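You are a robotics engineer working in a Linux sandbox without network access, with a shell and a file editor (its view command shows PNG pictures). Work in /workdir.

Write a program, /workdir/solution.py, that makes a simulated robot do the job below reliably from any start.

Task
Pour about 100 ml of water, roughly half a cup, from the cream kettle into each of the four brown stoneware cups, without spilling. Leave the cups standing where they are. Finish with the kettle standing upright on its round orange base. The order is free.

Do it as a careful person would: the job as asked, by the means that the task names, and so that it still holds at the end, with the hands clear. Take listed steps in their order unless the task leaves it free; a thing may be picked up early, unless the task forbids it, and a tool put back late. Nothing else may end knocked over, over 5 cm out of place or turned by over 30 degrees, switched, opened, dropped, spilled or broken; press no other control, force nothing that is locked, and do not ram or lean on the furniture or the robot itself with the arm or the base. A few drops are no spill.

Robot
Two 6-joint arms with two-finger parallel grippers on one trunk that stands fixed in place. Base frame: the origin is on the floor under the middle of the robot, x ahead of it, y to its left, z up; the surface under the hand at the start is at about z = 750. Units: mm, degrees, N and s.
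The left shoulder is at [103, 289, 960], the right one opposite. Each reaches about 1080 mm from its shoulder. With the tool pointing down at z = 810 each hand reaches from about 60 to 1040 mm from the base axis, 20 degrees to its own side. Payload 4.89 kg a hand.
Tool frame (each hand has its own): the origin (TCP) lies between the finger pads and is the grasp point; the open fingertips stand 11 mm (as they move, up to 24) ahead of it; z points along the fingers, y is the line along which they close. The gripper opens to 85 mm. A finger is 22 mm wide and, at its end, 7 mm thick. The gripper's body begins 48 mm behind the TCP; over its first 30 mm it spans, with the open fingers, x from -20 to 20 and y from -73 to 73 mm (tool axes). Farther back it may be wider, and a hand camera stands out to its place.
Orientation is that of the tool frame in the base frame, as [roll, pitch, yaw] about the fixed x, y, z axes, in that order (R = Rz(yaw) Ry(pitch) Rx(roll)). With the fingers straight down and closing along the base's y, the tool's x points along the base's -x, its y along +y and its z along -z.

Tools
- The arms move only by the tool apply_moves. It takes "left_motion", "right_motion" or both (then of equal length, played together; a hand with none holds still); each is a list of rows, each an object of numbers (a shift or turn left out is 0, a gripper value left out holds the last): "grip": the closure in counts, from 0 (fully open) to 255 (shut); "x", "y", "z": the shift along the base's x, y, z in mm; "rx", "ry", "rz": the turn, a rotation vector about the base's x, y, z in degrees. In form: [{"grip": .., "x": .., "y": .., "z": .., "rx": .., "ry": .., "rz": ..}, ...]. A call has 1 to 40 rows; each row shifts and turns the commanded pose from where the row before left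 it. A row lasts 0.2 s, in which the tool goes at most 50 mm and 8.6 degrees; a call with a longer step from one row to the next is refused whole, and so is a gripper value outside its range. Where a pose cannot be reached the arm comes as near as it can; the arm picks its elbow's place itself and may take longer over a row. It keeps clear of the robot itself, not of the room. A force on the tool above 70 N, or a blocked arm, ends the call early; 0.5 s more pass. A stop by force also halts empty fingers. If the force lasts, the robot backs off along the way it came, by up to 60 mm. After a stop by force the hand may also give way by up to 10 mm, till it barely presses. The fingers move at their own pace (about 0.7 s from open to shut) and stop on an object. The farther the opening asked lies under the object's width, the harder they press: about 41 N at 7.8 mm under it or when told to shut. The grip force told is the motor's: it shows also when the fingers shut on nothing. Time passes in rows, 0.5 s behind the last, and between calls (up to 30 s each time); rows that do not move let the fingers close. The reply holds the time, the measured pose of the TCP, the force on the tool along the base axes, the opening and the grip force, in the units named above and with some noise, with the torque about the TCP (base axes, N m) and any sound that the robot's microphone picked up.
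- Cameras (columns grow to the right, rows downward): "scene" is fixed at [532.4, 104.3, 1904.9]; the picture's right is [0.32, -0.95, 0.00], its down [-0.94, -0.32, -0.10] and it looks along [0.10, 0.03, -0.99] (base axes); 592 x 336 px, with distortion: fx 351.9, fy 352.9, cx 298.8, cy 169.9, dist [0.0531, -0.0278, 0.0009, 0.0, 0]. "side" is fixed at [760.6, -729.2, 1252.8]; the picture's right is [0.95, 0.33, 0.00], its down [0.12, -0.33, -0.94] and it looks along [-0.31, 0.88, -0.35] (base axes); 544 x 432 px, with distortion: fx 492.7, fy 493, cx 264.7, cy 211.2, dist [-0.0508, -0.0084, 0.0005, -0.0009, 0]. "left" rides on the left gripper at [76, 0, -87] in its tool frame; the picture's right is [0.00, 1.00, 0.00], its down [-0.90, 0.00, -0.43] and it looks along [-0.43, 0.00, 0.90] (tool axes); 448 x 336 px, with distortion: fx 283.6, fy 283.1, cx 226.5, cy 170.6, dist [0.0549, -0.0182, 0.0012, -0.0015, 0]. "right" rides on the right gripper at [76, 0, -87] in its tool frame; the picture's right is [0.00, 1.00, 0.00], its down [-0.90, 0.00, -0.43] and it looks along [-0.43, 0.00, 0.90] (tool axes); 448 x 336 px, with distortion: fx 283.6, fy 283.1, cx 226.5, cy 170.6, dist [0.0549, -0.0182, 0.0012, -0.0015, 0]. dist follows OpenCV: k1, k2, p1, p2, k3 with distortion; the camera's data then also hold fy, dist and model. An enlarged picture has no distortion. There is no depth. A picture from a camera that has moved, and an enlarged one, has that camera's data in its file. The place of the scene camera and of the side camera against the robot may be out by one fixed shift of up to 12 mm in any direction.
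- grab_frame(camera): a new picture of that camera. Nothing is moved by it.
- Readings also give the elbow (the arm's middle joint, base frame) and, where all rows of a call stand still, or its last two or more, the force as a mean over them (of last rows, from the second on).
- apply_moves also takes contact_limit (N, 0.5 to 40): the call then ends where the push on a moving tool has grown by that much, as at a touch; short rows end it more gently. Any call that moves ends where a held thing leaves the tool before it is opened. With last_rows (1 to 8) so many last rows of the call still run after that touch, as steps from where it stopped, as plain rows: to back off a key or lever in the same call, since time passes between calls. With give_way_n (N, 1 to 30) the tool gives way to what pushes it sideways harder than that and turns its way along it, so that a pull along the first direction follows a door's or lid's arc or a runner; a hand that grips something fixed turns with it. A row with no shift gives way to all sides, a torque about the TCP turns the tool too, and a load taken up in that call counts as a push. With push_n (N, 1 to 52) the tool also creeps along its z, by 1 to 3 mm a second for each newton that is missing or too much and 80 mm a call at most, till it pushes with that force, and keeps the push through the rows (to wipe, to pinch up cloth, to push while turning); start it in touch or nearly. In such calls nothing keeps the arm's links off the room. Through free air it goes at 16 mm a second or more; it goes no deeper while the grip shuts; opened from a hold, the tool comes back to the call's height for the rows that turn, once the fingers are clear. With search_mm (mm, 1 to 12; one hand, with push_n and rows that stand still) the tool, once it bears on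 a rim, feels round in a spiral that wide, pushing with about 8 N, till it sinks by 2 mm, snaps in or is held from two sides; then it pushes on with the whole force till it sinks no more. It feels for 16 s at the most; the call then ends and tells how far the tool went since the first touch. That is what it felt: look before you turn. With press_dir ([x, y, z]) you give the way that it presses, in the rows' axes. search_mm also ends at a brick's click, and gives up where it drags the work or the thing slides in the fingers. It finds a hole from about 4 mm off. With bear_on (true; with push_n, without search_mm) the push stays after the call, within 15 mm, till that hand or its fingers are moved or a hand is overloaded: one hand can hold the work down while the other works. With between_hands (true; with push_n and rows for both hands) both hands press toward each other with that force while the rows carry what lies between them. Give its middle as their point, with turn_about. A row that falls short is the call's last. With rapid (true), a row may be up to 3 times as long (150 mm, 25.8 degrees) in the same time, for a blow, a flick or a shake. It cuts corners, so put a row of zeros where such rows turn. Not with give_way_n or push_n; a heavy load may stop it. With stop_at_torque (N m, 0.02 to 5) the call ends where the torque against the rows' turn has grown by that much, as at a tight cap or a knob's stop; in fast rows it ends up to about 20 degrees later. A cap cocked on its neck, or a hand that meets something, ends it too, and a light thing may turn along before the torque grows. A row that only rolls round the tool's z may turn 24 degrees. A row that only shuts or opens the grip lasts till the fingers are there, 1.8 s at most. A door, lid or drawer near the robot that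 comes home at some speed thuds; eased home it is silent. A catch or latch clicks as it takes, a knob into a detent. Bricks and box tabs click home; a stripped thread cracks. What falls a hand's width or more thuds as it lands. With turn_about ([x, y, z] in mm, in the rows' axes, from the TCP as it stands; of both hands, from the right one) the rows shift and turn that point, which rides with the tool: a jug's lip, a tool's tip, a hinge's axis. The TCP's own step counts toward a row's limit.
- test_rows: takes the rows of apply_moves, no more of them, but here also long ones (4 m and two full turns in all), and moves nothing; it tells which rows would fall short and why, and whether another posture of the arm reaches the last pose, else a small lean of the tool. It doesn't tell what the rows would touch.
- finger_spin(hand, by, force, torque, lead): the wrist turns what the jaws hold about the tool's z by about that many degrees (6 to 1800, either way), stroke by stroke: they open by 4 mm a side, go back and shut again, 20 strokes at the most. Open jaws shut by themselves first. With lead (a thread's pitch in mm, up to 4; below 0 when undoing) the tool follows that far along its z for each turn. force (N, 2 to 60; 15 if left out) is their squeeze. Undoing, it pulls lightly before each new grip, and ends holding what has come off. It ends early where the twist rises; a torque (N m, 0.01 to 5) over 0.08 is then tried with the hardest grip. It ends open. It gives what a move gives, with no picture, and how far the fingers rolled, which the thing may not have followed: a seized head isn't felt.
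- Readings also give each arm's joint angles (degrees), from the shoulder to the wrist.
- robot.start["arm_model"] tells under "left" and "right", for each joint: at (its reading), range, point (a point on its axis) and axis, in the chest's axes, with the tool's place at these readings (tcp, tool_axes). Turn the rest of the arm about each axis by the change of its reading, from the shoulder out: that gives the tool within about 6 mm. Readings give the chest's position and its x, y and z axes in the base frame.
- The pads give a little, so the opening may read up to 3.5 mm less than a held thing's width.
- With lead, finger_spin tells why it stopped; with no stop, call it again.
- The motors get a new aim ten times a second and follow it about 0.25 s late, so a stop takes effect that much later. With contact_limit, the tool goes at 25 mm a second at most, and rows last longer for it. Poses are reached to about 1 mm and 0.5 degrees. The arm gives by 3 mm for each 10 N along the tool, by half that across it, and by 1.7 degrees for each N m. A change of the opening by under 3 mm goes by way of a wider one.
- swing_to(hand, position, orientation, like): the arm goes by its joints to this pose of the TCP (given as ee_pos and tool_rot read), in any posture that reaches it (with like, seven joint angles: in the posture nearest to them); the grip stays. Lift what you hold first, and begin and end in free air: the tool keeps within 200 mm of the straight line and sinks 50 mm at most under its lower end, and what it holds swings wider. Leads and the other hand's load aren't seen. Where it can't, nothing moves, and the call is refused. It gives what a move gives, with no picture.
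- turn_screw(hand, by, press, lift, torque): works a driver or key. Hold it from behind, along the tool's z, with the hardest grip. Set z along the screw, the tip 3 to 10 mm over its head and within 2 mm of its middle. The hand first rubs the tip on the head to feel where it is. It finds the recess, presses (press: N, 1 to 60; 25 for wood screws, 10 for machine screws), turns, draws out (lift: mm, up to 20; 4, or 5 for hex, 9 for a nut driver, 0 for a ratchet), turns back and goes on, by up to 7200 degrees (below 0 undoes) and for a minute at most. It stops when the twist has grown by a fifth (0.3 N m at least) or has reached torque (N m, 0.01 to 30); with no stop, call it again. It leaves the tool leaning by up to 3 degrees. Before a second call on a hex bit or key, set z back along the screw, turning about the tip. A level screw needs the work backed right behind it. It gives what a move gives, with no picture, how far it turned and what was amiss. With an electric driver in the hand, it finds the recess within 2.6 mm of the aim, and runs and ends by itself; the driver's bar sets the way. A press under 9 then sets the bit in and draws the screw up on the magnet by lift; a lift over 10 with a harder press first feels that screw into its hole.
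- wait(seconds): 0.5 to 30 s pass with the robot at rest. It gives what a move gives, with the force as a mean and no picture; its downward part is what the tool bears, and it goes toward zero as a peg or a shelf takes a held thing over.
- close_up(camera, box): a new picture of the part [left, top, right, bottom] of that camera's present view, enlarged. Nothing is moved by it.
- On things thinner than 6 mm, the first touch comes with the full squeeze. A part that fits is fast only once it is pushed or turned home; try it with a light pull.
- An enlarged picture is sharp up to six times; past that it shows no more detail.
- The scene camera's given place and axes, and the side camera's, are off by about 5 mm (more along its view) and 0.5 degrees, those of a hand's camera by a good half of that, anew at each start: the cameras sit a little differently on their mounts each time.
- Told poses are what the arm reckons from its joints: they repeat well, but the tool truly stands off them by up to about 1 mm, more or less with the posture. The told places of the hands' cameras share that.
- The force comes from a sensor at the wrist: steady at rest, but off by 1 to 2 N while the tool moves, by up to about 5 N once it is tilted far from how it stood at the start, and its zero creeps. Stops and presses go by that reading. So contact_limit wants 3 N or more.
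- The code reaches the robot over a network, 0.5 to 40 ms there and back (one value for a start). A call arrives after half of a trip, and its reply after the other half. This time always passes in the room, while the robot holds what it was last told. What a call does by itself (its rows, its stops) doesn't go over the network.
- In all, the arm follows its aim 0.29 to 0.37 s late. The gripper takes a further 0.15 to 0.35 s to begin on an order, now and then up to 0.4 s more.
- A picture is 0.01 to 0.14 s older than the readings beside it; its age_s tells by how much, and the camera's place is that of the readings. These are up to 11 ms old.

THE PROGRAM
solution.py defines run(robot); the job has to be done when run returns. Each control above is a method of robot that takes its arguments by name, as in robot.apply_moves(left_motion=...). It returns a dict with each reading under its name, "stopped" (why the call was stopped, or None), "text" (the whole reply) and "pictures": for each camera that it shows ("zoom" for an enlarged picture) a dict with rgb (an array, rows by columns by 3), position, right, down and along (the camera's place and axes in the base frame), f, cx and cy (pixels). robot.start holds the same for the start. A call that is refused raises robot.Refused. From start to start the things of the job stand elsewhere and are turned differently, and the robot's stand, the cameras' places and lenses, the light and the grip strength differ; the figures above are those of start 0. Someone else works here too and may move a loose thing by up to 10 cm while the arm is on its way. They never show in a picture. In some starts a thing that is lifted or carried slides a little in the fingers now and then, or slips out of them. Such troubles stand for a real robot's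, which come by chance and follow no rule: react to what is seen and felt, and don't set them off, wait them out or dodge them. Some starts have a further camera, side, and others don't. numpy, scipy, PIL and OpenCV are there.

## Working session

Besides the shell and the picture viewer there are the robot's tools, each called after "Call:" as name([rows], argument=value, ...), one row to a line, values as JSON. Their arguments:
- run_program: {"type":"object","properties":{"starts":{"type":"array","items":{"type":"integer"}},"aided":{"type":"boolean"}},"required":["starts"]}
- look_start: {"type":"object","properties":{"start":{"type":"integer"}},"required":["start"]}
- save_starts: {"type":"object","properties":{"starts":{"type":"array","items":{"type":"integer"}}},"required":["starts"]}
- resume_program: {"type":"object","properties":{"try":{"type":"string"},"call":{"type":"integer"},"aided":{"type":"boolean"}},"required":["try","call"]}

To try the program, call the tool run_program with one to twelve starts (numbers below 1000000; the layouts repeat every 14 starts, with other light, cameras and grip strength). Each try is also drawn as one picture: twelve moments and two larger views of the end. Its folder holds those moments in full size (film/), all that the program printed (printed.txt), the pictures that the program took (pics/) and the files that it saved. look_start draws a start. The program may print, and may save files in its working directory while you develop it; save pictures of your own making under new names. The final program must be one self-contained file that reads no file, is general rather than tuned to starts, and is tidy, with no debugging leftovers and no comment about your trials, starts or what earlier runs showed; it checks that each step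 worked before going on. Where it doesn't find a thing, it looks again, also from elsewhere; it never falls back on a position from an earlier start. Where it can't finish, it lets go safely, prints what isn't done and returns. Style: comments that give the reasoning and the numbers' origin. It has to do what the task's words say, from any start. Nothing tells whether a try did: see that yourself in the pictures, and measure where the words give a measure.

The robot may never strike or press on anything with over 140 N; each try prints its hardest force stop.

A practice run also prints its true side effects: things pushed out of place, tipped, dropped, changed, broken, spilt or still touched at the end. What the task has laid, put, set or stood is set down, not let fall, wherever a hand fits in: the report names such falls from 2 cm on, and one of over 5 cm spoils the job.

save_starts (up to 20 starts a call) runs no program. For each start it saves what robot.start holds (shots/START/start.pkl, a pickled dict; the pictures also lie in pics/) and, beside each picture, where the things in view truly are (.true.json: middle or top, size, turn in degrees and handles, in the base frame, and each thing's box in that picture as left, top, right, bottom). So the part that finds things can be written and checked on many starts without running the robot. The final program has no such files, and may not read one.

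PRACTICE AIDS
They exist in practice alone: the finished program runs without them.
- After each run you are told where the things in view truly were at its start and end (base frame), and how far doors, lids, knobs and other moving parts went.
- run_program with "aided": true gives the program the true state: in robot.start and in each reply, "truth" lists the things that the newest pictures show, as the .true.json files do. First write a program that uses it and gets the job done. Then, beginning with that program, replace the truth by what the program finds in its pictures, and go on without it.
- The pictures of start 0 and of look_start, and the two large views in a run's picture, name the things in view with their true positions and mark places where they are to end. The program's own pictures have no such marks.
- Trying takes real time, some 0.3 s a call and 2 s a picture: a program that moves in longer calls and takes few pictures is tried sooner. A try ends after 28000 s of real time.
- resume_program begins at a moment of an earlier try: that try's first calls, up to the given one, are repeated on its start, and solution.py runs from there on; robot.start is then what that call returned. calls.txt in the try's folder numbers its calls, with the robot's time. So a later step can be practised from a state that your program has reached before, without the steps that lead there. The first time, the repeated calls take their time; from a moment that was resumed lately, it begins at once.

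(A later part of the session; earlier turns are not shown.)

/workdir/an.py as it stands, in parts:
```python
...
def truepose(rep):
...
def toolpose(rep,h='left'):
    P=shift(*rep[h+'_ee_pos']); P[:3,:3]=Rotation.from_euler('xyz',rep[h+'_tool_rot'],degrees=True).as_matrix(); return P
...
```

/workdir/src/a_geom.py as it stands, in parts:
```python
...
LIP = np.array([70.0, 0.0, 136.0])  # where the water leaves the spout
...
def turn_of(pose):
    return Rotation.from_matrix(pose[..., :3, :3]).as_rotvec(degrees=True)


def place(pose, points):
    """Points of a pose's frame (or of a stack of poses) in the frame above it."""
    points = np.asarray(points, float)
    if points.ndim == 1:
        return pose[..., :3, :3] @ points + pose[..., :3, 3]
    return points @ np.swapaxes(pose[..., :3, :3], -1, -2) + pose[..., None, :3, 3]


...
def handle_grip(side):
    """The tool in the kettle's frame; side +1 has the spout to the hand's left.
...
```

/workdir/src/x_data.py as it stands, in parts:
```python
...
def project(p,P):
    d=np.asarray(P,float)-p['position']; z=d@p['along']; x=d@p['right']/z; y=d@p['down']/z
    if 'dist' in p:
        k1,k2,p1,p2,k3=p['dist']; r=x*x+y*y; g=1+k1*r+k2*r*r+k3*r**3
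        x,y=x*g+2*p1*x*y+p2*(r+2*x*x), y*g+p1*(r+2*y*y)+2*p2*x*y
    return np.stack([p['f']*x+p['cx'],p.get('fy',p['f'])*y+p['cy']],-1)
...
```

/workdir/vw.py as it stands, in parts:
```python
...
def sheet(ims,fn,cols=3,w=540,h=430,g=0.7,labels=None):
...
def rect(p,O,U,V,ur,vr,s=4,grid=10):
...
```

Call:
run_program(starts=[14,15,16,17,18,19,20,21,22,23,25,27], aided=true)

```text
start 14: the program ran to its end; ended at 151 s after 76 calls; force stops 0; side effects: spilled 92 ml or g; something was spilt; picture: runs/009_start14/film.png
truly, at the start (base frame, mm): electric kettle middle [566.0, -188.0, 824.0], turned 10.0 degrees; stoneware cup middle [715.0, 204.0, 785.0], turned -91.0 degrees; stoneware cup middle [816.0, 315.0, 785.0], turned -66.0 degrees; stoneware cup middle [590.0, 323.0, 785.0], turned -14.0 degrees; stoneware cup middle [601.0, 118.0, 785.0], turned 138.0 degrees; kettle base top [812.0, 505.0, 766.0], turned -90.0 degrees; kettle lid middle [550.0, -191.0, 896.0], turned to 0.0 degrees (shut 0.0, open 80.0); kettle lid button middle [621.0, -178.0, 898.0], slid to -0.0 (shut 0.0, open 3.0); kettle switch middle [627.0, -177.0, 765.0], turned to -0.0 degrees (shut 0.0, open 14.0); desk light switch rocker middle [80.0, 584.0, 1143.0], turned to 7.0 degrees (shut -7.0, open 7.0); mobile phone middle [563.0, 429.0, 755.0], turned -84.0 degrees
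truly, at the end (base frame, mm): electric kettle middle [799.0, 515.0, 840.0], turned 149.0 degrees; stoneware cup middle [715.0, 204.0, 785.0], turned -91.0 degrees; stoneware cup middle [816.0, 315.0, 785.0], turned -66.0 degrees; stoneware cup middle [590.0, 323.0, 785.0], turned -14.0 degrees; stoneware cup middle [601.0, 118.0, 785.0], turned 138.0 degrees; kettle lid button middle [751.0, 544.0, 914.0], slid to -0.0 (shut 0.0, open 3.0); kettle lid middle [813.0, 507.0, 912.0], turned to 0.0 degrees (shut 0.0, open 80.0); kettle switch middle [745.0, 547.0, 781.0], turned to 0.0 degrees (shut 0.0, open 14.0); earbud case lid middle [682.0, 496.0, 770.0], turned to -0.0 degrees (shut 0.0, open 100.0); earbud case middle [682.0, 496.0, 757.0], turned -66.0 degrees; lipstick middle [725.0, 503.0, 755.0], turned -74.0 degrees; bottle cap middle [950.0, 523.0, 924.0], turned -52.0 degrees; kettle base middle [810.0, 507.0, 764.0], turned -93.0 degrees; kettle cord middle [745.0, 568.0, 753.0]; mobile phone middle [563.0, 429.0, 755.0], turned -84.0 degrees; water bottle middle [950.0, 523.0, 839.0], turned -52.0 degrees
truly, parts that move: kettle lid turns from 0 (shut) to 80 (open) degrees: 0 at the start, 0 to 0 on the way, 0 at the end; kettle lid button slides from 0 (shut) to 3 (open) mm: -0 at the start, -0 to -0 on the way, -0 at the end; kettle switch turns from 0 (shut) to 14 (open) degrees: -0 at the start, -0 to -0 on the way, 0 at the end; desk light switch rocker turns from -7 (shut) to 7 (open) degrees: 7 at the start, 7 to 7 on the way, 7 at the end; earbud case lid turns from 0 (shut) to 100 (open) degrees: -0 at the start, -0 to -0 on the way, -0 at the end
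w 13.98 42.8 14.8 spill to 48
down 24.9

start 15: the program ran to its end; ended at 151 s after 74 calls; force stops 0; side effects: spilled 97 ml or g; something was spilt; picture: runs/009_start15/film.png
truly, at the start (base frame, mm): electric kettle middle [520.0, -122.0, 824.0], turned -77.0 degrees; stoneware cup middle [717.0, 133.0, 785.0], turned -149.0 degrees; stoneware cup middle [892.0, 122.0, 785.0], turned -138.0 degrees; stoneware cup middle [811.0, 355.0, 785.0], turned 163.0 degrees; stoneware cup middle [525.0, 175.0, 785.0], turned -61.0 degrees; kettle base top [947.0, 296.0, 766.0], turned -89.0 degrees; kettle lid middle [516.0, -106.0, 896.0], turned to 0.0 degrees (shut 0.0, open 80.0); kettle lid button middle [532.0, -177.0, 898.0], slid to -0.0 (shut 0.0, open 3.0); kettle switch middle [533.0, -183.0, 765.0], turned to -0.0 degrees (shut 0.0, open 14.0); mobile phone middle [613.0, 429.0, 755.0], turned -84.0 degrees; desk light switch rocker middle [130.0, 584.0, 1143.0], turned to 7.0 degrees (shut -7.0, open 7.0)
truly, at the end (base frame, mm): electric kettle middle [960.0, 283.0, 840.0], turned -51.0 degrees; stoneware cup middle [717.0, 133.0, 785.0], turned -149.0 degrees; stoneware cup middle [892.0, 122.0, 785.0], turned -138.0 degrees; stoneware cup middle [811.0, 355.0, 785.0], turned 163.0 degrees; stoneware cup middle [525.0, 175.0, 785.0], turned -61.0 degrees; kettle lid button middle [996.0, 240.0, 914.0], slid to -0.0 (shut 0.0, open 3.0); kettle lid middle [950.0, 296.0, 912.0], turned to 0.0 degrees (shut 0.0, open 80.0); kettle switch middle [999.0, 235.0, 781.0], turned to 0.0 degrees (shut 0.0, open 14.0); kettle base middle [949.0, 296.0, 764.0], turned -90.0 degrees; bottle cap middle [1000.0, 523.0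, 924.0], turned -52.0 degrees; water bottle middle [1000.0, 523.0, 839.0], turned -52.0 degrees; kettle plug middle [929.0, 511.0, 761.0], turned -124.0 degrees; kettle cord middle [796.0, 486.0, 753.0]; lipstick middle [775.0, 503.0, 755.0], turned -74.0 degrees; earbud case lid middle [733.0, 495.0, 770.0], turned to -0.0 degrees (shut 0.0, open 100.0); earbud case middle [733.0, 495.0, 757.0], turned -66.0 degrees
truly, parts that move: kettle lid turns from 0 (shut) to 80 (open) degrees: 0 at the start, 0 to 0 on the way, 0 at the end; kettle lid button slides from 0 (shut) to 3 (open) mm: -0 at the start, -0 to -0 on the way, -0 at the end; kettle switch turns from 0 (shut) to 14 (open) degrees: -0 at the start, -0 to -0 on the way, 0 at the end; desk light switch rocker turns from -7 (shut) to 7 (open) degrees: 7 at the start, 7 to 7 on the way, 7 at the end; top desk drawer slides from 0 (shut) to 360 (open) mm: 0 at the start, 0 to 0 on the way, 0 at the end; earbud case lid turns from 0 (shut) to 100 (open) degrees: -0 at the start, -0 to -0 on the way, -0 at the end
w 13.24 35.7 14.8 spill to 48
down 19.4

start 16: the program ran to its end; ended at 153 s after 74 calls; force stops 0; side effects: spilled 42 ml or g; something was spilt; picture: runs/009_start16/film.png
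truly, at the start (base frame, mm): electric kettle middle [659.0, -113.0, 824.0], turned 1.0 degrees; stoneware cup middle [959.0, 114.0, 785.0], turned 172.0 degrees; stoneware cup middle [793.0, 15.0, 785.0], turned -92.0 degrees; stoneware cup middle [700.0, 192.0, 785.0], turned -8.0 degrees; stoneware cup middle [625.0, 78.0, 785.0], turned -134.0 degrees; kettle base top [812.0, 505.0, 766.0], turned -90.0 degrees; kettle lid middle [643.0, -113.0, 896.0], turned to 0.0 degrees (shut 0.0, open 80.0); kettle lid button middle [715.0, -112.0, 898.0], slid to -0.0 (shut 0.0, open 3.0); kettle switch middle [721.0, -112.0, 765.0], turned to -0.0 degrees (shut 0.0, open 14.0); mobile phone middle [563.0, 429.0, 755.0], turned -84.0 degrees; earbud case lid middle [682.0, 496.0, 770.0], turned to -0.0 degrees (shut 0.0, open 100.0); earbud case middle [682.0, 496.0, 757.0], turned -66.0 degrees; lipstick middle [725.0, 503.0, 755.0], turned -74.0 degrees; kettle cord middle [744.0, 565.0, 753.0]; kettle base middle [812.0, 505.0, 764.0], turned -90.0 degrees
truly, at the end (base frame, mm): electric kettle middle [798.0, 515.0, 840.0], turned 153.0 degrees; stoneware cup middle [959.0, 114.0, 785.0], turned 172.0 degrees; stoneware cup middle [793.0, 15.0, 785.0], turned -92.0 degrees; stoneware cup middle [700.0, 192.0, 785.0], turned -8.0 degrees; stoneware cup middle [625.0, 78.0, 785.0], turned -134.0 degrees; kettle base top [812.0, 506.0, 766.0], turned -90.0 degrees; kettle lid button middle [748.0, 541.0, 914.0], slid to -0.0 (shut 0.0, open 3.0); kettle lid middle [813.0, 508.0, 912.0], turned to 0.0 degrees (shut 0.0, open 80.0); kettle switch middle [743.0, 544.0, 781.0], turned to 0.0 degrees (shut 0.0, open 14.0); earbud case lid middle [682.0, 496.0,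 770.0], turned to -0.0 degrees (shut 0.0, open 100.0); earbud case middle [682.0, 496.0, 757.0], turned -66.0 degrees; lipstick middle [725.0, 503.0, 755.0], turned -74.0 degrees; bottle cap middle [950.0, 523.0, 924.0], turned -52.0 degrees; kettle base middle [812.0, 506.0, 764.0], turned -90.0 degrees; kettle cord middle [744.0, 565.0, 753.0]; mobile phone middle [563.0, 429.0, 755.0], turned -84.0 degrees
truly, parts that move: kettle lid turns from 0 (shut) to 80 (open) degrees: 0 at the start, 0 to 0 on the way, 0 at the end; kettle lid button slides from 0 (shut) to 3 (open) mm: -0 at the start, -0 to -0 on the way, -0 at the end; kettle switch turns from 0 (shut) to 14 (open) degrees: -0 at the start, -0 to -0 on the way, 0 at the end; earbud case lid turns from 0 (shut) to 100 (open) degrees: -0 at the start, -0 to -0 on the way, -0 at the end; desk light switch rocker turns from -7 (shut) to 7 (open) degrees: 7 at the start, 7 to 7 on the way, 7 at the end
w 14.74 27.2 17.1 spill to 44
down 11.8

start 17: the program ran to its end; ended at 157 s after 75 calls; force stops 0; side effects: spilled 146 ml or g; something was spilt; picture: runs/009_start17/film.png
truly, at the start (base frame, mm): electric kettle middle [589.0, 10.0, 824.0], turned -23.0 degrees; stoneware cup middle [884.0, 352.0, 785.0], turned -14.0 degrees; stoneware cup middle [911.0, -11.0, 785.0], turned 96.0 degrees; stoneware cup middle [652.0, 258.0, 785.0], turned -129.0 degrees; stoneware cup middle [478.0, 262.0, 785.0], turned 145.0 degrees; kettle base top [812.0, 555.0, 766.0], turned -90.0 degrees; kettle lid middle [574.0, 17.0, 896.0], turned to 0.0 degrees (shut 0.0, open 80.0); kettle lid button middle [641.0, -11.0, 898.0], slid to -0.0 (shut 0.0, open 3.0); mobile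 phone middle [563.0, 479.0, 755.0], turned -84.0 degrees; earbud case lid middle [682.0, 546.0, 770.0], turned to -0.0 degrees (shut 0.0, open 100.0); earbud case middle [682.0, 546.0, 757.0], turned -66.0 degrees; lipstick middle [725.0, 553.0, 755.0], turned -74.0 degrees; kettle switch middle [646.0, -14.0, 765.0], turned to -0.0 degrees (shut 0.0, open 14.0); bottle cap middle [950.0, 573.0, 924.0], turned -52.0 degrees; kettle cord middle [744.0, 615.0, 753.0]; kettle base middle [812.0, 555.0, 764.0], turned -90.0 degrees
truly, at the end (base frame, mm): electric kettle middle [798.0, 563.0, 840.0], turned 154.0 degrees; stoneware cup middle [884.0, 352.0, 785.0], turned -14.0 degrees; stoneware cup middle [911.0, -11.0, 785.0], turned 96.0 degrees; stoneware cup middle [652.0, 258.0, 785.0], turned -129.0 degrees; stoneware cup middle [478.0, 262.0, 785.0], turned 145.0 degrees; kettle base top [811.0, 555.0, 766.0], turned -92.0 degrees; kettle lid button middle [747.0, 587.0, 914.0], slid to -0.0 (shut 0.0, open 3.0); kettle lid middle [813.0, 555.0, 912.0], turned to 0.0 degrees (shut 0.0, open 80.0); kettle switch middle [742.0, 590.0, 781.0], turned to 0.0 degrees (shut 0.0, open 14.0); earbud case lid middle [682.0, 546.0, 770.0], turned to -0.0 degrees (shut 0.0, open 100.0); earbud case middle [682.0, 546.0, 757.0], turned -66.0 degrees; lipstick middle [725.0, 553.0, 755.0], turned -74.0 degrees; bottle cap middle [950.0, 573.0, 924.0], turned -52.0 degrees; kettle base middle [811.0, 555.0, 764.0], turned -92.0 degrees; kettle cord middle [744.0, 615.0, 753.0]; mobile phone middle [563.0, 479.0, 755.0], turned -84.0 degrees
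truly, parts that move: kettle lid turns from 0 (shut) to 80 (open) degrees: 0 at the start, 0 to 0 on the way, 0 at the end; kettle lid button slides from 0 (shut) to 3 (open) mm: -0 at the start, -0 to -0 on the way, -0 at the end; earbud case lid turns from 0 (shut) to 100 (open) degrees: -0 at the start, -0 to -0 on the way, -0 at the end; kettle switch turns from 0 (shut) to 14 (open) degrees: -0 at the start, -0 to -0 on the way, 0 at the end; desk light switch rocker turns from -7 (shut) to 7 (open) degrees: 7 at the start, 7 to 7 on the way, 7 at the end
w 13.71 31.5 15.6 spill to 52
down 20.6

start 18: the program ran to its end; ended at 136 s after 67 calls; force stops 0; side effects: spilled 206 ml or g; something was spilt; picture: runs/009_start18/film.png
truly, at the start (base frame, mm): electric kettle middle [501.0, -35.0, 824.0], turned 33.0 degrees; stoneware cup middle [784.0, 222.0, 785.0], turned 120.0 degrees; stoneware cup middle [943.0, 257.0, 785.0], turned 42.0 degrees; stoneware cup middle [502.0, 263.0, 785.0], turned -4.0 degrees; stoneware cup middle [610.0, 222.0, 785.0], turned -121.0 degrees; kettle base top [812.0, 505.0, 766.0], turned -90.0 degrees; kettle lid middle [487.0, -44.0, 896.0], turned to 0.0 degrees (shut 0.0, open 80.0); kettle lid button middle [548.0, -4.0, 898.0], slid to -0.0 (shut 0.0, open 3.0); kettle switch middle [553.0, -1.0, 765.0], turned to -0.0 degrees (shut 0.0, open 14.0); mobile phone middle [563.0, 429.0, 755.0], turned -84.0 degrees
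truly, at the end (base frame, mm): electric kettle middle [799.0, 514.0, 840.0], turned 149.0 degrees; stoneware cup middle [784.0, 222.0, 785.0], turned 120.0 degrees; stoneware cup middle [943.0, 257.0, 785.0], turned 42.0 degrees; stoneware cup middle [502.0, 263.0, 785.0], turned -4.0 degrees; stoneware cup middle [610.0, 222.0, 785.0], turned -121.0 degrees; kettle base top [811.0, 507.0, 766.0], turned -93.0 degrees; kettle lid button middle [751.0, 543.0, 914.0], slid to -0.0 (shut 0.0, open 3.0); kettle lid middle [813.0, 506.0, 912.0], turned to 0.0 degrees (shut 0.0, open 80.0); kettle switch middle [746.0, 546.0, 781.0], turned to 0.0 degrees (shut 0.0, open 14.0); earbud case lid middle [682.0, 496.0, 770.0], turned to -0.0 degrees (shut 0.0, open 100.0); earbud case middle [682.0, 496.0, 757.0], turned -66.0 degrees; lipstick middle [725.0, 503.0, 755.0], turned -74.0 degrees; bottle cap middle [950.0, 523.0, 924.0], turned -52.0 degrees; kettle base middle [811.0, 507.0, 764.0], turned -93.0 degrees; kettle cord middle [744.0, 567.0, 753.0]; mobile phone middle [563.0, 429.0, 755.0], turned -84.0 degrees
truly, parts that move: kettle lid turns from 0 (shut) to 80 (open) degrees: 0 at the start, 0 to 0 on the way, 0 at the end; kettle lid button slides from 0 (shut) to 3 (open) mm: -0 at the start, -0 to -0 on the way, -0 at the end; kettle switch turns from 0 (shut) to 14 (open) degrees: -0 at the start, -0 to -0 on the way, 0 at the end; earbud case lid turns from 0 (shut) to 100 (open) degrees: -0 at the start, -0 to -0 on the way, -0 at the end
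w 14.18 38.9 14.8 spill to 56
down 24.7

start 19: the program ran to its end; ended at 135 s after 69 calls; force stops 0; side effects: spilled 221 ml or g; spilled 39 ml, which were soaked up; something was spilt; picture: runs/009_start19/film.png
truly, at the start (base frame, mm): electric kettle middle [731.0, -87.0, 824.0], turned 44.0 degrees; stoneware cup middle [791.0, 155.0, 785.0], turned 127.0 degrees; stoneware cup middle [966.0, 98.0, 785.0], turned -177.0 degrees; stoneware cup middle [527.0, 110.0, 785.0], turned -14.0 degrees; stoneware cup middle [671.0, 84.0, 785.0], turned -111.0 degrees; kettle base top [834.0, 367.0, 766.0], turned -173.0 degrees; kettle lid middle [719.0, -98.0, 896.0], turned to 0.0 degrees (shut 0.0, open 80.0); kettle lid button middle [772.0, -48.0, 898.0], slid to -0.0 (shut 0.0, open 3.0); kettle switch middle [776.0, -44.0, 765.0], turned to -0.0 degrees (shut 0.0, open 14.0); mobile phone middle [613.0, 429.0, 755.0], turned -84.0 degrees
truly, at the end (base frame, mm): electric kettle middle [825.0, 380.0, 840.0], turned 119.0 degrees; stoneware cup middle [791.0, 155.0, 785.0], turned 127.0 degrees; stoneware cup middle [966.0, 98.0, 785.0], turned -177.0 degrees; stoneware cup middle [527.0, 110.0, 785.0], turned -14.0 degrees; stoneware cup middle [671.0, 84.0, 785.0], turned -111.0 degrees; kettle base top [834.0, 367.0, 766.0], turned -173.0 degrees; kettle lid button middle [798.0, 429.0, 914.0], slid to -0.0 (shut 0.0, open 3.0); kettle lid middle [833.0, 366.0, 912.0], turned to 0.0 degrees (shut 0.0, open 80.0); kettle switch middle [795.0, 435.0, 781.0], turned to 0.0 degrees (shut 0.0, open 14.0); earbud case lid middle [732.0, 496.0, 770.0], turned to -0.0 degrees (shut 0.0, open 100.0); earbud case middle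 [732.0, 496.0, 757.0], turned -66.0 degrees; lipstick middle [774.0, 503.0, 755.0], turned -74.0 degrees; kettle base middle [834.0, 367.0, 764.0], turned -173.0 degrees; kettle cord middle [839.0, 523.0, 761.0]; mobile phone middle [613.0, 429.0, 755.0], turned -84.0 degrees; bottle cap middle [1000.0, 523.0, 924.0], turned -52.0 degrees
truly, parts that move: kettle lid turns from 0 (shut) to 80 (open) degrees: 0 at the start, 0 to 0 on the way, 0 at the end; kettle lid button slides from 0 (shut) to 3 (open) mm: -0 at the start, -0 to -0 on the way, -0 at the end; kettle switch turns from 0 (shut) to 14 (open) degrees: -0 at the start, -0 to -0 on the way, 0 at the end; desk light switch rocker turns from -7 (shut) to 7 (open) degrees: 7 at the start, 7 to 7 on the way, 7 at the end; earbud case lid turns from 0 (shut) to 100 (open) degrees: -0 at the start, -0 to -0 on the way, -0 at the end
w 13.42 36.9 14.9 spill to 60
down 0.8

start 20: the program ran to its end; ended at 116 s after 62 calls; force stops 0; side effects: spilled 312 ml or g; something was spilt; picture: runs/009_start20/film.png
truly, at the start (base frame, mm): electric kettle middle [657.0, -24.0, 824.0], turned 13.0 degrees; stoneware cup middle [973.0, 362.0, 785.0], turned -152.0 degrees; stoneware cup middle [850.0, 162.0, 785.0], turned -10.0 degrees; stoneware cup middle [631.0, 218.0, 785.0], turned 97.0 degrees; stoneware cup middle [520.0, 144.0, 785.0], turned -19.0 degrees; kettle base top [862.0, 505.0, 766.0], turned -90.0 degrees; kettle lid middle [641.0, -28.0, 896.0], turned to 0.0 degrees (shut 0.0, open 80.0); kettle lid button middle [712.0, -12.0, 898.0], slid to -0.0 (shut 0.0, open 3.0); mobile phone middle [613.0, 429.0, 755.0], turned -84.0 degrees; kettle switch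 middle [718.0, -11.0, 765.0], turned to -0.0 degrees (shut 0.0, open 14.0); earbud case lid middle [732.0, 496.0, 770.0], turned to -0.0 degrees (shut 0.0, open 100.0)
truly, at the end (base frame, mm): electric kettle middle [847.0, 505.0, 840.0], turned 167.0 degrees; stoneware cup middle [973.0, 362.0, 785.0], turned -152.0 degrees; stoneware cup middle [850.0, 162.0, 785.0], turned -10.0 degrees; stoneware cup middle [631.0, 218.0, 785.0], turned 97.0 degrees; stoneware cup middle [520.0, 144.0, 785.0], turned -19.0 degrees; kettle base top [862.0, 504.0, 766.0], turned -90.0 degrees; kettle lid button middle [792.0, 518.0, 914.0], slid to -0.0 (shut 0.0, open 3.0); kettle lid middle [863.0, 502.0, 912.0], turned to 0.0 degrees (shut 0.0, open 80.0); kettle switch middle [786.0, 519.0, 781.0], turned to 0.0 degrees (shut 0.0, open 14.0); earbud case lid middle [732.0, 496.0, 770.0], turned to -0.0 degrees (shut 0.0, open 100.0); earbud case middle [732.0, 496.0, 757.0], turned -66.0 degrees; lipstick middle [775.0, 503.0, 755.0], turned -74.0 degrees; kettle base middle [862.0, 504.0, 764.0], turned -90.0 degrees; bottle cap middle [1000.0, 523.0, 924.0], turned -52.0 degrees; kettle cord middle [794.0, 565.0, 753.0]; mobile phone middle [613.0, 429.0, 755.0], turned -84.0 degrees
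truly, parts that move: kettle lid turns from 0 (shut) to 80 (open) degrees: 0 at the start, 0 to 0 on the way, 0 at the end; kettle lid button slides from 0 (shut) to 3 (open) mm: -0 at the start, -0 to -0 on the way, -0 at the end; kettle switch turns from 0 (shut) to 14 (open) degrees: -0 at the start, -0 to -0 on the way, 0 at the end; earbud case lid turns from 0 (shut) to 100 (open) degrees: -0 at the start, -0 to -0 on the way, -0 at the end
w 14.24 43.8 14.8 spill to 64
down 1.0

start 21: the program ran to its end; ended at 131 s after 62 calls; force stops 0; side effects: spilled 330 ml or g; spilled 37 ml, which were soaked up; something was spilt; picture: runs/009_start21/film.png
truly, at the start (base frame, mm): electric kettle middle [557.0, -71.0, 824.0], turned 170.0 degrees; stoneware cup middle [759.0, 304.0, 785.0], turned -15.0 degrees; stoneware cup middle [625.0, 266.0, 785.0], turned 19.0 degrees; stoneware cup middle [653.0, 109.0, 785.0], turned -40.0 degrees; stoneware cup middle [453.0, 160.0, 785.0], turned 144.0 degrees; kettle base top [812.0, 505.0, 766.0], turned -90.0 degrees; kettle lid middle [573.0, -74.0, 896.0], turned to 0.0 degrees (shut 0.0, open 80.0); kettle lid button middle [502.0, -62.0, 898.0], slid to -0.0 (shut 0.0, open 3.0); kettle switch middle [496.0, -61.0, 765.0], turned to -0.0 degrees (shut 0.0, open 14.0); desk light switch rocker middle [80.0, 584.0, 1143.0], turned to 7.0 degrees (shut -7.0, open 7.0); mobile phone middle [563.0, 429.0, 755.0], turned -84.0 degrees
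truly, at the end (base frame, mm): electric kettle middle [797.0, 515.0, 840.0], turned 153.0 degrees; stoneware cup middle [759.0, 304.0, 785.0], turned -15.0 degrees; stoneware cup middle [625.0, 266.0, 785.0], turned 19.0 degrees; stoneware cup middle [653.0, 109.0, 785.0], turned -40.0 degrees; stoneware cup middle [453.0, 160.0, 785.0], turned 144.0 degrees; kettle base top [812.0, 505.0, 766.0], turned -90.0 degrees; kettle lid button middle [747.0, 540.0, 914.0], slid to -0.0 (shut 0.0, open 3.0); kettle lid middle [812.0, 507.0, 912.0], turned to 0.0 degrees (shut 0.0, open 80.0); kettle switch middle [742.0, 543.0, 781.0], turned to 0.0 degrees (shut 0.0, open 14.0); earbud case lid middle [682.0, 496.0, 770.0], turned to -0.0 degrees (shut 0.0, open 100.0); earbud case middle [682.0, 496.0, 757.0], turned -66.0 degrees; lipstick middle [725.0, 503.0, 755.0], turned -74.0 degrees; bottle cap middle [950.0, 523.0, 924.0], turned -52.0 degrees; kettle base middle [812.0, 505.0, 764.0], turned -90.0 degrees; kettle cord middle [744.0, 565.0, 753.0]; mobile phone middle [563.0, 429.0, 755.0], turned -84.0 degrees
truly, parts that move: kettle lid turns from 0 (shut) to 80 (open) degrees: 0 at the start, 0 to 0 on the way, 0 at the end; kettle lid button slides from 0 (shut) to 3 (open) mm: -0 at the start, -0 to -0 on the way, -0 at the end; kettle switch turns from 0 (shut) to 14 (open) degrees: -0 at the start, -0 to -0 on the way, 0 at the end; desk light switch rocker turns from -7 (shut) to 7 (open) degrees: 7 at the start, 7 to 7 on the way, 7 at the end; earbud case lid turns from 0 (shut) to 100 (open) degrees: -0 at the start, -0 to -0 on the way, -0 at the end
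w 13.77 29.6 15.2 spill to 68
down 15.7

start 22: the program ran to its end; ended at 153 s after 72 calls; force stops 0; side effects: spilled 30 ml or g; something was spilt; picture: runs/009_start22/film.png
truly, at the start (base frame, mm): electric kettle middle [679.0, -87.0, 824.0], turned 147.0 degrees; stoneware cup middle [691.0, 125.0, 785.0], turned 34.0 degrees; stoneware cup middle [935.0, 50.0, 785.0], turned -141.0 degrees; stoneware cup middle [544.0, 271.0, 785.0], turned -40.0 degrees; stoneware cup middle [497.0, -25.0, 785.0], turned -146.0 degrees; kettle base top [812.0, 505.0, 766.0], turned -90.0 degrees; kettle lid button middle [632.0, -57.0, 898.0], slid to -0.0 (shut 0.0, open 3.0); kettle lid middle [693.0, -96.0, 896.0], turned to 0.0 degrees (shut 0.0, open 80.0); kettle switch middle [627.0, -53.0, 765.0], turned to -0.0 degrees (shut 0.0, open 14.0); mobile phone middle [563.0, 429.0, 755.0], turned -84.0 degrees; earbud case lid middle [682.0, 496.0, 770.0], turned to -0.0 degrees (shut 0.0, open 100.0); earbud case middle [682.0, 496.0, 757.0], turned -66.0 degrees; lipstick middle [725.0, 503.0, 755.0], turned -74.0 degrees; bottle cap middle [950.0, 523.0, 924.0], turned -52.0 degrees; kettle base middle [812.0, 505.0, 764.0], turned -90.0 degrees; kettle cord middle [744.0, 565.0, 753.0]
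truly, at the end (base frame, mm): electric kettle middle [796.0, 514.0, 840.0], turned 156.0 degrees; stoneware cup middle [691.0, 125.0, 785.0], turned 34.0 degrees; stoneware cup middle [935.0, 50.0, 785.0], turned -141.0 degrees; stoneware cup middle [544.0, 271.0, 785.0], turned -40.0 degrees; stoneware cup middle [497.0, -25.0, 785.0], turned -146.0 degrees; kettle base top [812.0, 506.0, 766.0], turned -89.0 degrees; kettle lid button middle [745.0, 537.0, 914.0], slid to -0.0 (shut 0.0, open 3.0); kettle lid middle [811.0, 508.0, 912.0], turned to 0.0 degrees (shut 0.0, open 80.0); kettle switch middle [739.0, 539.0, 781.0], turned to 0.0 degrees (shut 0.0, open 14.0); earbud case lid middle [682.0, 496.0, 770.0], turned to -0.0 degrees (shut 0.0, open 100.0); earbud case middle [682.0, 496.0, 757.0], turned -66.0 degrees; lipstick middle [725.0, 503.0, 755.0], turned -74.0 degrees; bottle cap middle [950.0, 523.0, 924.0], turned -52.0 degrees; kettle base middle [812.0, 506.0, 764.0], turned -89.0 degrees; kettle cord middle [744.0, 565.0, 753.0]; mobile phone middle [563.0, 429.0, 755.0], turned -84.0 degrees
truly, parts that move: kettle lid button slides from 0 (shut) to 3 (open) mm: -0 at the start, -0 to -0 on the way, -0 at the end; kettle lid turns from 0 (shut) to 80 (open) degrees: 0 at the start, 0 to 0 on the way, 0 at the end; kettle switch turns from 0 (shut) to 14 (open) degrees: -0 at the start, -0 to -0 on the way, 0 at the end; earbud case lid turns from 0 (shut) to 100 (open) degrees: -0 at the start, -0 to -0 on the way, -0 at the end; desk light switch rocker turns from -7 (shut) to 7 (open) degrees: 7 at the start, 7 to 7 on the way, 7 at the end
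w 13.53 20.0 18.7 spill to 42
down 13.9

start 23: the program ran to its end; ended at 153 s after 75 calls; force stops 0; side effects: spilled 101 ml or g; something was spilt; picture: runs/009_start23/film.png
truly, at the start (base frame, mm): electric kettle middle [723.0, -133.0, 824.0], turned 156.0 degrees; stoneware cup middle [749.0, 146.0, 785.0], turned -74.0 degrees; stoneware cup middle [702.0, 25.0, 785.0], turned 117.0 degrees; stoneware cup middle [550.0, 274.0, 785.0], turned 138.0 degrees; stoneware cup middle [560.0, 158.0, 785.0], turned -93.0 degrees; kettle base top [812.0, 505.0, 766.0], turned -90.0 degrees; kettle lid button middle [672.0, -111.0, 898.0], slid to -0.0 (shut 0.0, open 3.0); kettle lid middle [738.0, -140.0, 896.0], turned to 0.0 degrees (shut 0.0, open 80.0); mobile phone middle [563.0, 429.0, 755.0], turned -84.0 degrees; kettle switch middle [666.0, -108.0, 765.0], turned to -0.0 degrees (shut 0.0, open 14.0); earbud case lid middle [682.0, 496.0, 770.0], turned to -0.0 degrees (shut 0.0, open 100.0); earbud case middle [682.0, 496.0, 757.0], turned -66.0 degrees; lipstick middle [725.0, 503.0, 755.0], turned -74.0 degrees; kettle cord middle [744.0, 565.0, 753.0]
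truly, at the end (base frame, mm): electric kettle middle [825.0, 497.0, 840.0], turned -28.0 degrees; stoneware cup middle [749.0, 146.0, 785.0], turned -74.0 degrees; stoneware cup middle [702.0, 25.0, 785.0], turned 117.0 degrees; stoneware cup middle [550.0, 274.0, 785.0], turned 138.0 degrees; stoneware cup middle [560.0, 158.0, 785.0], turned -93.0 degrees; kettle base top [812.0, 505.0, 766.0], turned -90.0 degrees; kettle lid button middle [875.0, 471.0, 914.0], slid to -0.0 (shut 0.0, open 3.0); kettle lid middle [811.0, 505.0, 912.0], turned to 0.0 degrees (shut 0.0, open 80.0); bottle cap middle [950.0, 523.0, 924.0], turned -52.0 degrees; water bottle middle [950.0, 523.0, 839.0], turned -52.0 degrees; kettle switch middle [880.0, 468.0, 781.0], turned to 0.0 degrees (shut 0.0, open 14.0); kettle plug middle [934.0, 466.0, 761.0], turned -120.0 degrees; kettle base middle [812.0, 505.0, 764.0], turned -90.0 degrees; lipstick middle [725.0, 503.0, 755.0], turned -74.0 degrees; earbud case lid middle [682.0, 496.0, 770.0], turned to -0.0 degrees (shut 0.0, open 100.0); kettle cord middle [744.0, 565.0, 753.0]
truly, parts that move: kettle lid button slides from 0 (shut) to 3 (open) mm: -0 at the start, -0 to -0 on the way, -0 at the end; kettle lid turns from 0 (shut) to 80 (open) degrees: 0 at the start, 0 to 0 on the way, 0 at the end; kettle switch turns from 0 (shut) to 14 (open) degrees: -0 at the start, -0 to -0 on the way, 0 at the end; earbud case lid turns from 0 (shut) to 100 (open) degrees: -0 at the start, -0 to -0 on the way, -0 at the end; desk light switch rocker turns from -7 (shut) to 7 (open) degrees: 7 at the start, 7 to 7 on the way, 7 at the end
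w 13.3 33.1 16.8 spill to 48
down 2.0

start 25: the program ran to its end; ended at 147 s after 71 calls; force stops 0; side effects: spilled 67 ml or g; something was spilt; picture: runs/009_start25/film.png
truly, at the start (base frame, mm): electric kettle middle [549.0, -219.0, 824.0], turned -2.0 degrees; stoneware cup middle [753.0, 251.0, 785.0], turned 58.0 degrees; stoneware cup middle [801.0, -84.0, 785.0], turned -179.0 degrees; stoneware cup middle [459.0, 257.0, 785.0], turned -69.0 degrees; stoneware cup middle [581.0, 109.0, 785.0], turned 128.0 degrees; kettle base top [812.0, 505.0, 766.0], turned -90.0 degrees; kettle lid middle [533.0, -218.0, 896.0], turned to 0.0 degrees (shut 0.0, open 80.0); kettle lid button middle [605.0, -221.0, 898.0], slid to -0.0 (shut 0.0, open 3.0); kettle switch middle [611.0, -221.0, 765.0], turned to -0.0 degrees (shut 0.0, open 14.0); earbud case lid middle [682.0, 496.0, 770.0], turned to -0.0 degrees (shut 0.0, open 100.0); earbud case middle [682.0, 496.0, 757.0], turned -66.0 degrees; mobile phone middle [563.0, 429.0, 755.0], turned -84.0 degrees; bottle cap middle [950.0, 523.0, 924.0], turned -52.0 degrees; lipstick middle [725.0, 503.0, 755.0], turned -74.0 degrees; kettle cord middle [744.0, 565.0, 753.0]; kettle base middle [812.0, 505.0, 764.0], turned -90.0 degrees
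truly, at the end (base frame, mm): electric kettle middle [795.0, 508.0, 840.0], turned 164.0 degrees; stoneware cup middle [753.0, 251.0, 785.0], turned 58.0 degrees; stoneware cup middle [801.0, -84.0, 785.0], turned -179.0 degrees; stoneware cup middle [459.0, 257.0, 785.0], turned -69.0 degrees; stoneware cup middle [581.0, 109.0, 785.0], turned 128.0 degrees; kettle base top [812.0, 505.0, 766.0], turned -90.0 degrees; kettle lid button middle [741.0, 523.0, 914.0], slid to -0.0 (shut 0.0, open 3.0); kettle lid middle [811.0, 504.0, 912.0], turned to 0.0 degrees (shut 0.0, open 80.0); kettle switch middle [736.0, 525.0, 781.0], turned to 0.0 degrees (shut 0.0, open 14.0); earbud case lid middle [682.0, 496.0, 770.0], turned to -0.0 degrees (shut 0.0, open 100.0); earbud case middle [682.0, 496.0, 757.0], turned -66.0 degrees; lipstick middle [725.0, 503.0, 755.0], turned -74.0 degrees; bottle cap middle [950.0, 523.0, 924.0], turned -52.0 degrees; kettle base middle [812.0, 505.0, 764.0], turned -90.0 degrees; kettle cord middle [744.0, 565.0, 753.0]; mobile phone middle [563.0, 429.0, 755.0], turned -84.0 degrees
truly, parts that move: kettle lid turns from 0 (shut) to 80 (open) degrees: 0 at the start, 0 to 0 on the way, 0 at the end; kettle lid button slides from 0 (shut) to 3 (open) mm: -0 at the start, -0 to -0 on the way, -0 at the end; kettle switch turns from 0 (shut) to 14 (open) degrees: -0 at the start, -0 to -0 on the way, 0 at the end; earbud case lid turns from 0 (shut) to 100 (open) degrees: -0 at the start, -0 to -0 on the way, -0 at the end; desk light switch rocker turns from -7 (shut) to 7 (open) degrees: 7 at the start, 7 to 7 on the way, 7 at the end; top desk drawer slides from 0 (shut) to 360 (open) mm: 0 at the start, 0 to 0 on the way, 0 at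 the end
w 13.68 37.9 14.8 spill to 46
down 7.0

start 27: the program ran to its end; ended at 161 s after 76 calls; force stops 0; side effects: spilled 187 ml or g; something was spilt; picture: runs/009_start27/film.png
truly, at the start (base frame, mm): electric kettle middle [755.0, -17.0, 824.0], turned -177.0 degrees; stoneware cup middle [939.0, 123.0, 785.0], turned -49.0 degrees; stoneware cup middle [794.0, 158.0, 785.0], turned -124.0 degrees; stoneware cup middle [469.0, 148.0, 785.0], turned -90.0 degrees; stoneware cup middle [524.0, -88.0, 785.0], turned -131.0 degrees; kettle base top [812.0, 505.0, 766.0], turned -90.0 degrees; kettle lid button middle [699.0, -20.0, 898.0], slid to -0.0 (shut 0.0, open 3.0); kettle lid middle [771.0, -16.0, 896.0], turned to 0.0 degrees (shut 0.0, open 80.0); mobile phone middle [563.0, 429.0, 755.0], turned -84.0 degrees; kettle switch middle [693.0, -20.0, 765.0], turned to -0.0 degrees (shut 0.0, open 14.0)
truly, at the end (base frame, mm): electric kettle middle [829.0, 502.0, 840.0], turned -17.0 degrees; stoneware cup middle [939.0, 123.0, 785.0], turned -49.0 degrees; stoneware cup middle [794.0, 158.0, 785.0], turned -124.0 degrees; stoneware cup middle [469.0, 148.0, 785.0], turned -90.0 degrees; stoneware cup middle [524.0, -88.0, 785.0], turned -131.0 degrees; kettle base top [812.0, 505.0, 766.0], turned -90.0 degrees; kettle lid button middle [882.0, 485.0, 914.0], slid to -0.0 (shut 0.0, open 3.0); kettle lid middle [813.0, 507.0, 912.0], turned to 0.0 degrees (shut 0.0, open 80.0); bottle cap middle [950.0, 523.0, 924.0], turned -52.0 degrees; water bottle middle [950.0, 523.0, 839.0], turned -52.0 degrees; kettle switch middle [888.0, 484.0, 781.0], turned to 0.0 degrees (shut 0.0, open 14.0); kettle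 plug middle [934.0, 466.0, 761.0], turned -120.0 degrees; kettle base middle [812.0, 505.0, 764.0], turned -90.0 degrees; lipstick middle [724.0, 503.0, 755.0], turned -74.0 degrees; earbud case lid middle [682.0, 496.0, 770.0], turned to -0.0 degrees (shut 0.0, open 100.0); kettle cord middle [744.0, 565.0, 753.0]
truly, parts that move: kettle lid button slides from 0 (shut) to 3 (open) mm: -0 at the start, -0 to -0 on the way, -0 at the end; kettle lid turns from 0 (shut) to 80 (open) degrees: 0 at the start, 0 to 0 on the way, 0 at the end; kettle switch turns from 0 (shut) to 14 (open) degrees: -0 at the start, -0 to -0 on the way, 0 at the end; desk light switch rocker turns from -7 (shut) to 7 (open) degrees: 7 at the start, 7 to 7 on the way, 7 at the end; earbud case lid turns from 0 (shut) to 100 (open) degrees: -0 at the start, -0 to -0 on the way, -0 at the end
w 13.63 22.4 18.5 spill to 54
down 12.1
```

```bash
cd /workdir && cat > an2.py <<'E'
from an import *
import sys
np.set_printoptions(suppress=True,linewidth=200)
for r in map(int,sys.argv[2:]):
    O,LG=pickle.load(open(f'runs/{sys.argv[1]}_start{r}/e.pkl','rb')); L=[p['load'] for p in O if p['load'] is not None][0]; s=1 if np.allclose(L,np.linalg.inv(handle_grip(1))) else -1
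    on=False; last=np.zeros(6); print('start',r,'side',s)
    for n,k,rep in LG:
        if 'left_ee_pos' not in rep: continue
        if rep['left_grip_width']>25: continue
        t=truepose(rep)
        if t is None: continue
        M=toolpose(rep)@L; D=np.linalg.inv(M)@t[0]
        v=np.r_[(place(D,(-94,0,106))-(-94,0,106))*(1,s,1),turn_of(D)*(s,1,s)]
        if np.abs(v-last).max()>2.5 or rep['stopped']:
            print('  ',O[k-1]['tag'],rep['time_s'],'tilt',round(np.degrees(np.arccos(min(1,M[2,2])))),v.round().astype(int),'w',rep['left_grip_width'],rep['left_grip_force'],'lip',(place(t[0],LIP)-place(M,LIP)).round().astype(int)); last=v
E
python an2.py 009 14 15 18 22 25
```

```text
start 14 side -1
   grip 37.7 tilt 27 [ 1 -3 -4  5  1  0] w 14.8 42.5 lip [ 4 -3 -6]
   s_pour 59.4 tilt 0 [ 1 -6 -7  7  1  0] w 14.8 42.7 lip [  7  -4 -10]
   c_0 115.0 tilt 27 [  1 -10 -11  11   1  -1] w 14.8 42.8 lip [ 14  10 -15]
   s_pour 134.4 tilt 0 [  1 -13 -15  13   1  -1] w 14.8 42.9 lip [ 20  -7 -19]
   b_look 145.1 tilt 1 [  1 -13 -15  12   1  -1] w 14.8 42.7 lip [  6  22 -18]
start 15 side 1
   grip 25.6 tilt 27 [ 1 -1 -2  3  1  1] w 14.8 35.3 lip [-1 -1 -5]
   c_0 44.5 tilt 27 [ 0 -4 -5  6  1  0] w 14.8 36.0 lip [ 6 -1 -9]
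   s_pour 130.3 tilt 27 [  1  -8 -10   9   0   0] w 14.4 36.1 lip [ 12   2 -10]
   b_look 144.4 tilt 1 [ 0 -7 -9  9  0  0] w 14.4 36.5 lip [ 11   5 -11]
start 18 side -1
   s_pour 65.9 tilt 0 [ 1 -4 -5  6  1  0] w 14.8 39.0 lip [ 5 -4 -8]
   c_w 68.1 tilt 0 [ 0 -7 -8  9  1  0] w 14.8 38.9 lip [ 10  -7 -12]
   c_w 92.5 tilt 0 [  1  -9 -10  11   1  -1] w 14.8 38.9 lip [ 13  -9 -15]
   c_0 122.0 tilt 1 [  1 -12 -13  12   1  -1] w 14.8 38.8 lip [ 20   4 -18]
   b_look 130.7 tilt 2 [  1 -15 -15  12   1  -2] w 14.8 38.6 lip [  7  25 -20]
start 22 side -1
   grip 22.7 tilt 1 [ 1  0 -1  6  9  7] w 18.7 19.9 lip [ -8 -17 -25]
   grip 31.1 tilt 35 [ 1 -1 -1  5  6  5] w 16.7 19.8 lip [ -5  12 -15]
   grip 35.6 tilt 42 [ 1 -1 -2  4  2  2] w 15.2 19.3 lip [-1  5 -7]
   grip 40.7 tilt 1 [ 1  0 -2  7  9  7] w 18.7 19.9 lip [-15  11 -26]
   c_0 46.8 tilt 35 [ 1  0 -2  5  4  4] w 16.5 19.5 lip [-11   2 -13]
   s_pour 54.8 tilt 51 [ 0  0 -2  4  1  1] w 14.7 19.6 lip [-2  2 -3]
   s_pour 62.4 tilt 0 [ 1 -1 -2  7  7  6] w 17.6 19.6 lip [-11   7 -21]
   c_0 70.1 tilt 35 [ 1 -1 -2  6  4  3] w 16.1 20.1 lip [ -5   7 -11]
   s_pour 77.7 tilt 57 [ 1 -1 -2  5  1  1] w 14.7 19.9 lip [ 1  3 -3]
   s_pour 85.8 tilt 0 [ 1 -1 -2  6  5  4] w 16.7 19.7 lip [ -8   5 -16]
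   c_0 94.7 tilt 35 [ 1 -1 -3  6  2  3] w 15.2 19.9 lip [-2  5 -8]
   b_look 146.7 tilt 1 [ 1 -1 -3  6  1  1] w 14.3 19.7 lip [ 2  0 -5]
start 25 side -1
   c_0 109.1 tilt 27 [ 1 -2 -2  3  1  1] w 14.8 37.7 lip [ 0  1 -5]
   b_look 141.2 tilt 1 [ 1 -4 -4  5  1  0] w 14.4 37.8 lip [ 2  5 -5]
```

```bash
cd /workdir && cat > dat.py <<'E'
from an import *
from vw import *
ST=[14,15,16,17,18,19,20,21,22,23,25,27]
_c={}
def load(r,run='009'):
    if (r,run) not in _c: _c[r,run]=pickle.load(open(f'runs/{run}_start{r}/e.pkl','rb'))[0]
    return _c[r,run]
def pics(r,tag,run='009'): return [p for p in load(r,run) if p['tag']==tag]
def th(p,n): return [t for t in p['truth'] if t['name']==n]
np.set_printoptions(suppress=True,linewidth=200)
E
cat > t3.py <<'E'
from dat import *
ims=[]
for r in ST[:6]:
    xs,ys=np.arange(1100,350,-1.5),np.arange(700,-400,-1.5)
    P=np.stack([*np.meshgrid(xs,ys,indexing='ij'),np.full((len(xs),len(ys)),750.)],-1); out=np.zeros(P.shape,np.uint8)
    for p in pics(r,'scene')+pics(r,'tile'):
        m=project(p,P).astype(np.float32); cv2.remap(p['rgb'],m[...,0],m[...,1],cv2.INTER_LINEAR,out,cv2.BORDER_TRANSPARENT)
    ims.append(out); print(r,len(pics(r,'tile')))
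sheet(ims,'v/a.png',cols=2,w=734,h=500,g=0.8,labels=ST)
E
python t3.py
```

```text
14 9
15 7
16 7
17 8
18 6
19 8
```

View /workdir/v/a.png

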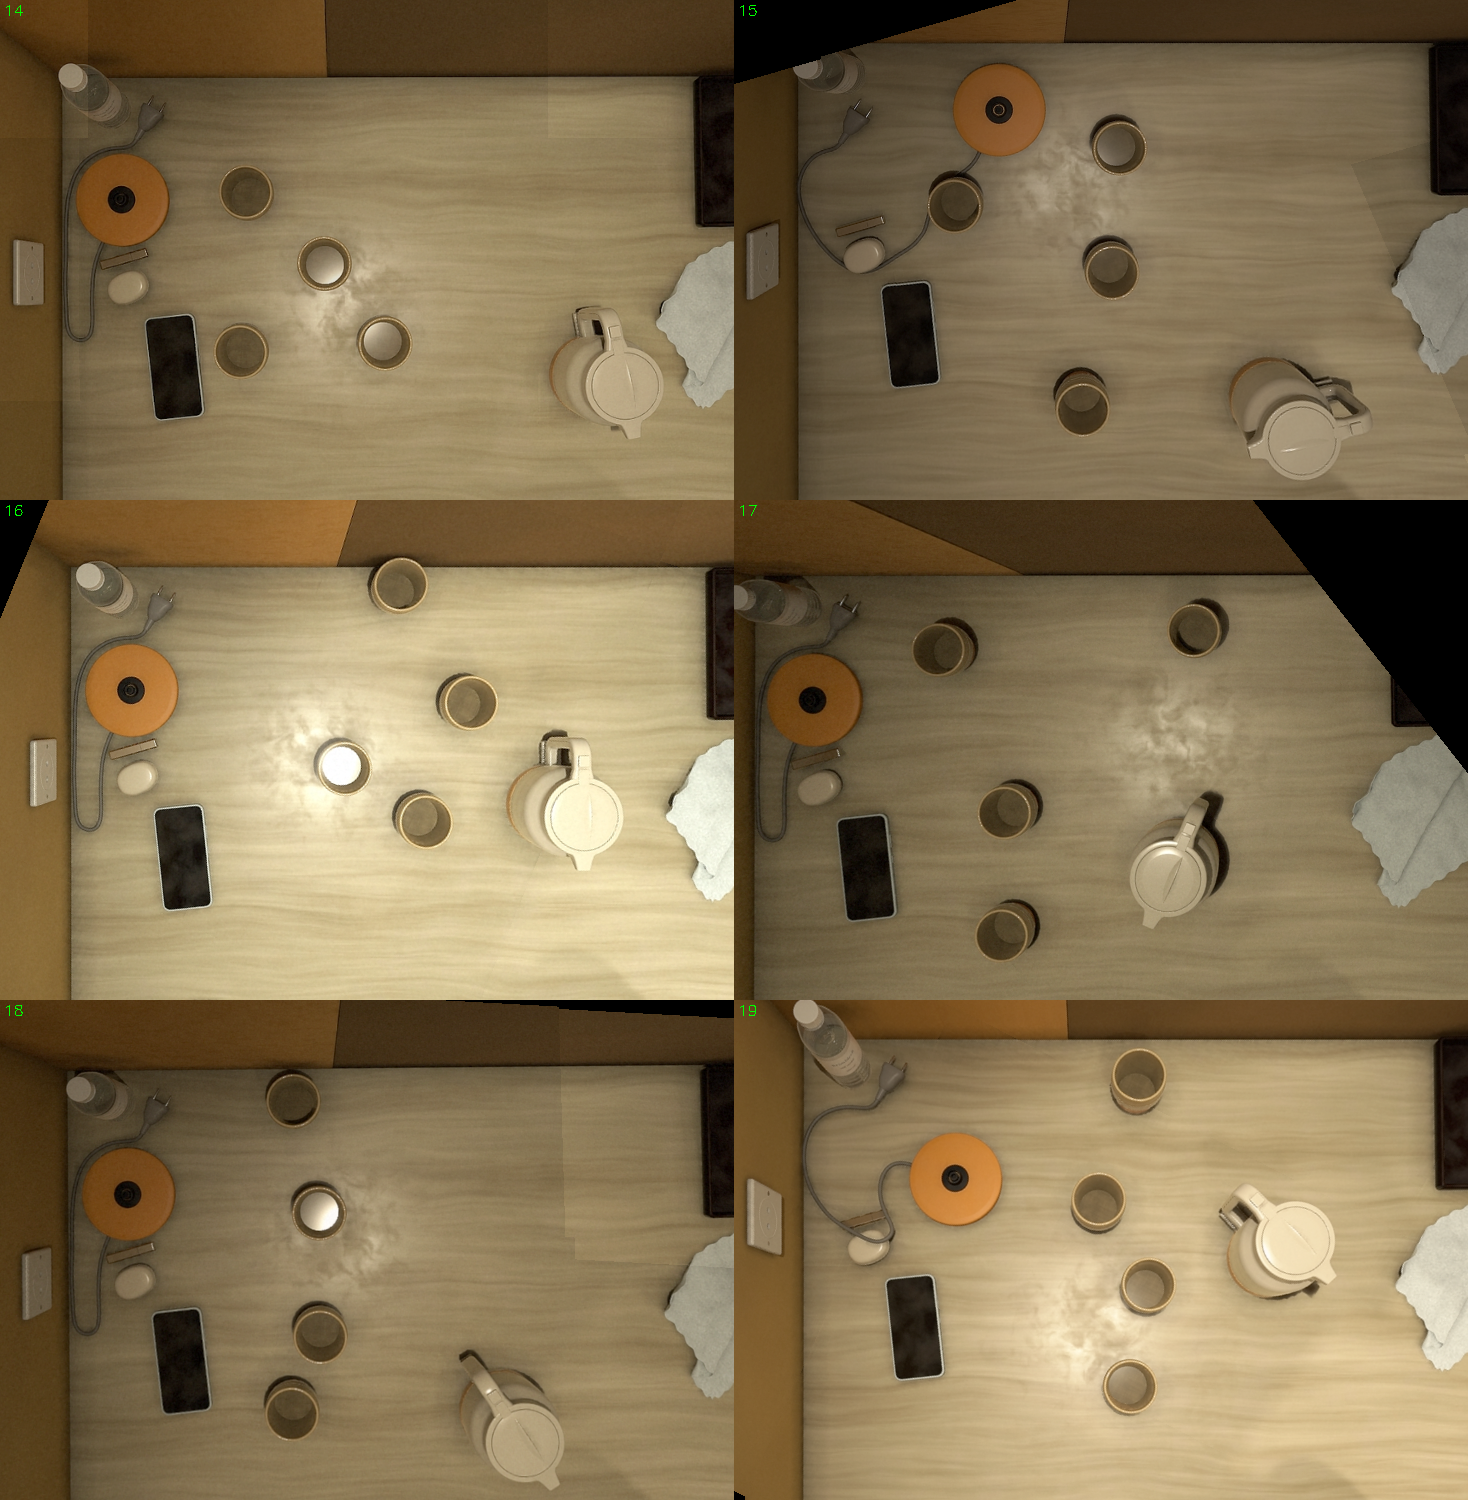

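```bash
cd /workdir && cat > t3.py <<'E'
from dat import *
ims=[]
for r in (14,15,17,22):
    p=pics(r,'k_look')[0]; K=truepose(p)[0]
    ims.append(rect(p,place(K,(0,0,147)),K[:3,0],K[:3,1],(-115,85),(-60,60),s=4,grid=10))
sheet(ims,'v/a.png',cols=2,w=800,h=480,g=0.9)
ims=[];lab=[]
for r in (14,16,17,22):
    for p in pics(r,'c_0')[:1]+pics(r,'c_w')[:3]:
        ims.append(p['rgb']); lab.append(f"{r} {p.get('tilts')}")
sheet(ims,'v/b.png',cols=4,w=400,h=300,g=0.75,labels=lab)
E
python t3.py
```

```text
(no output)
```

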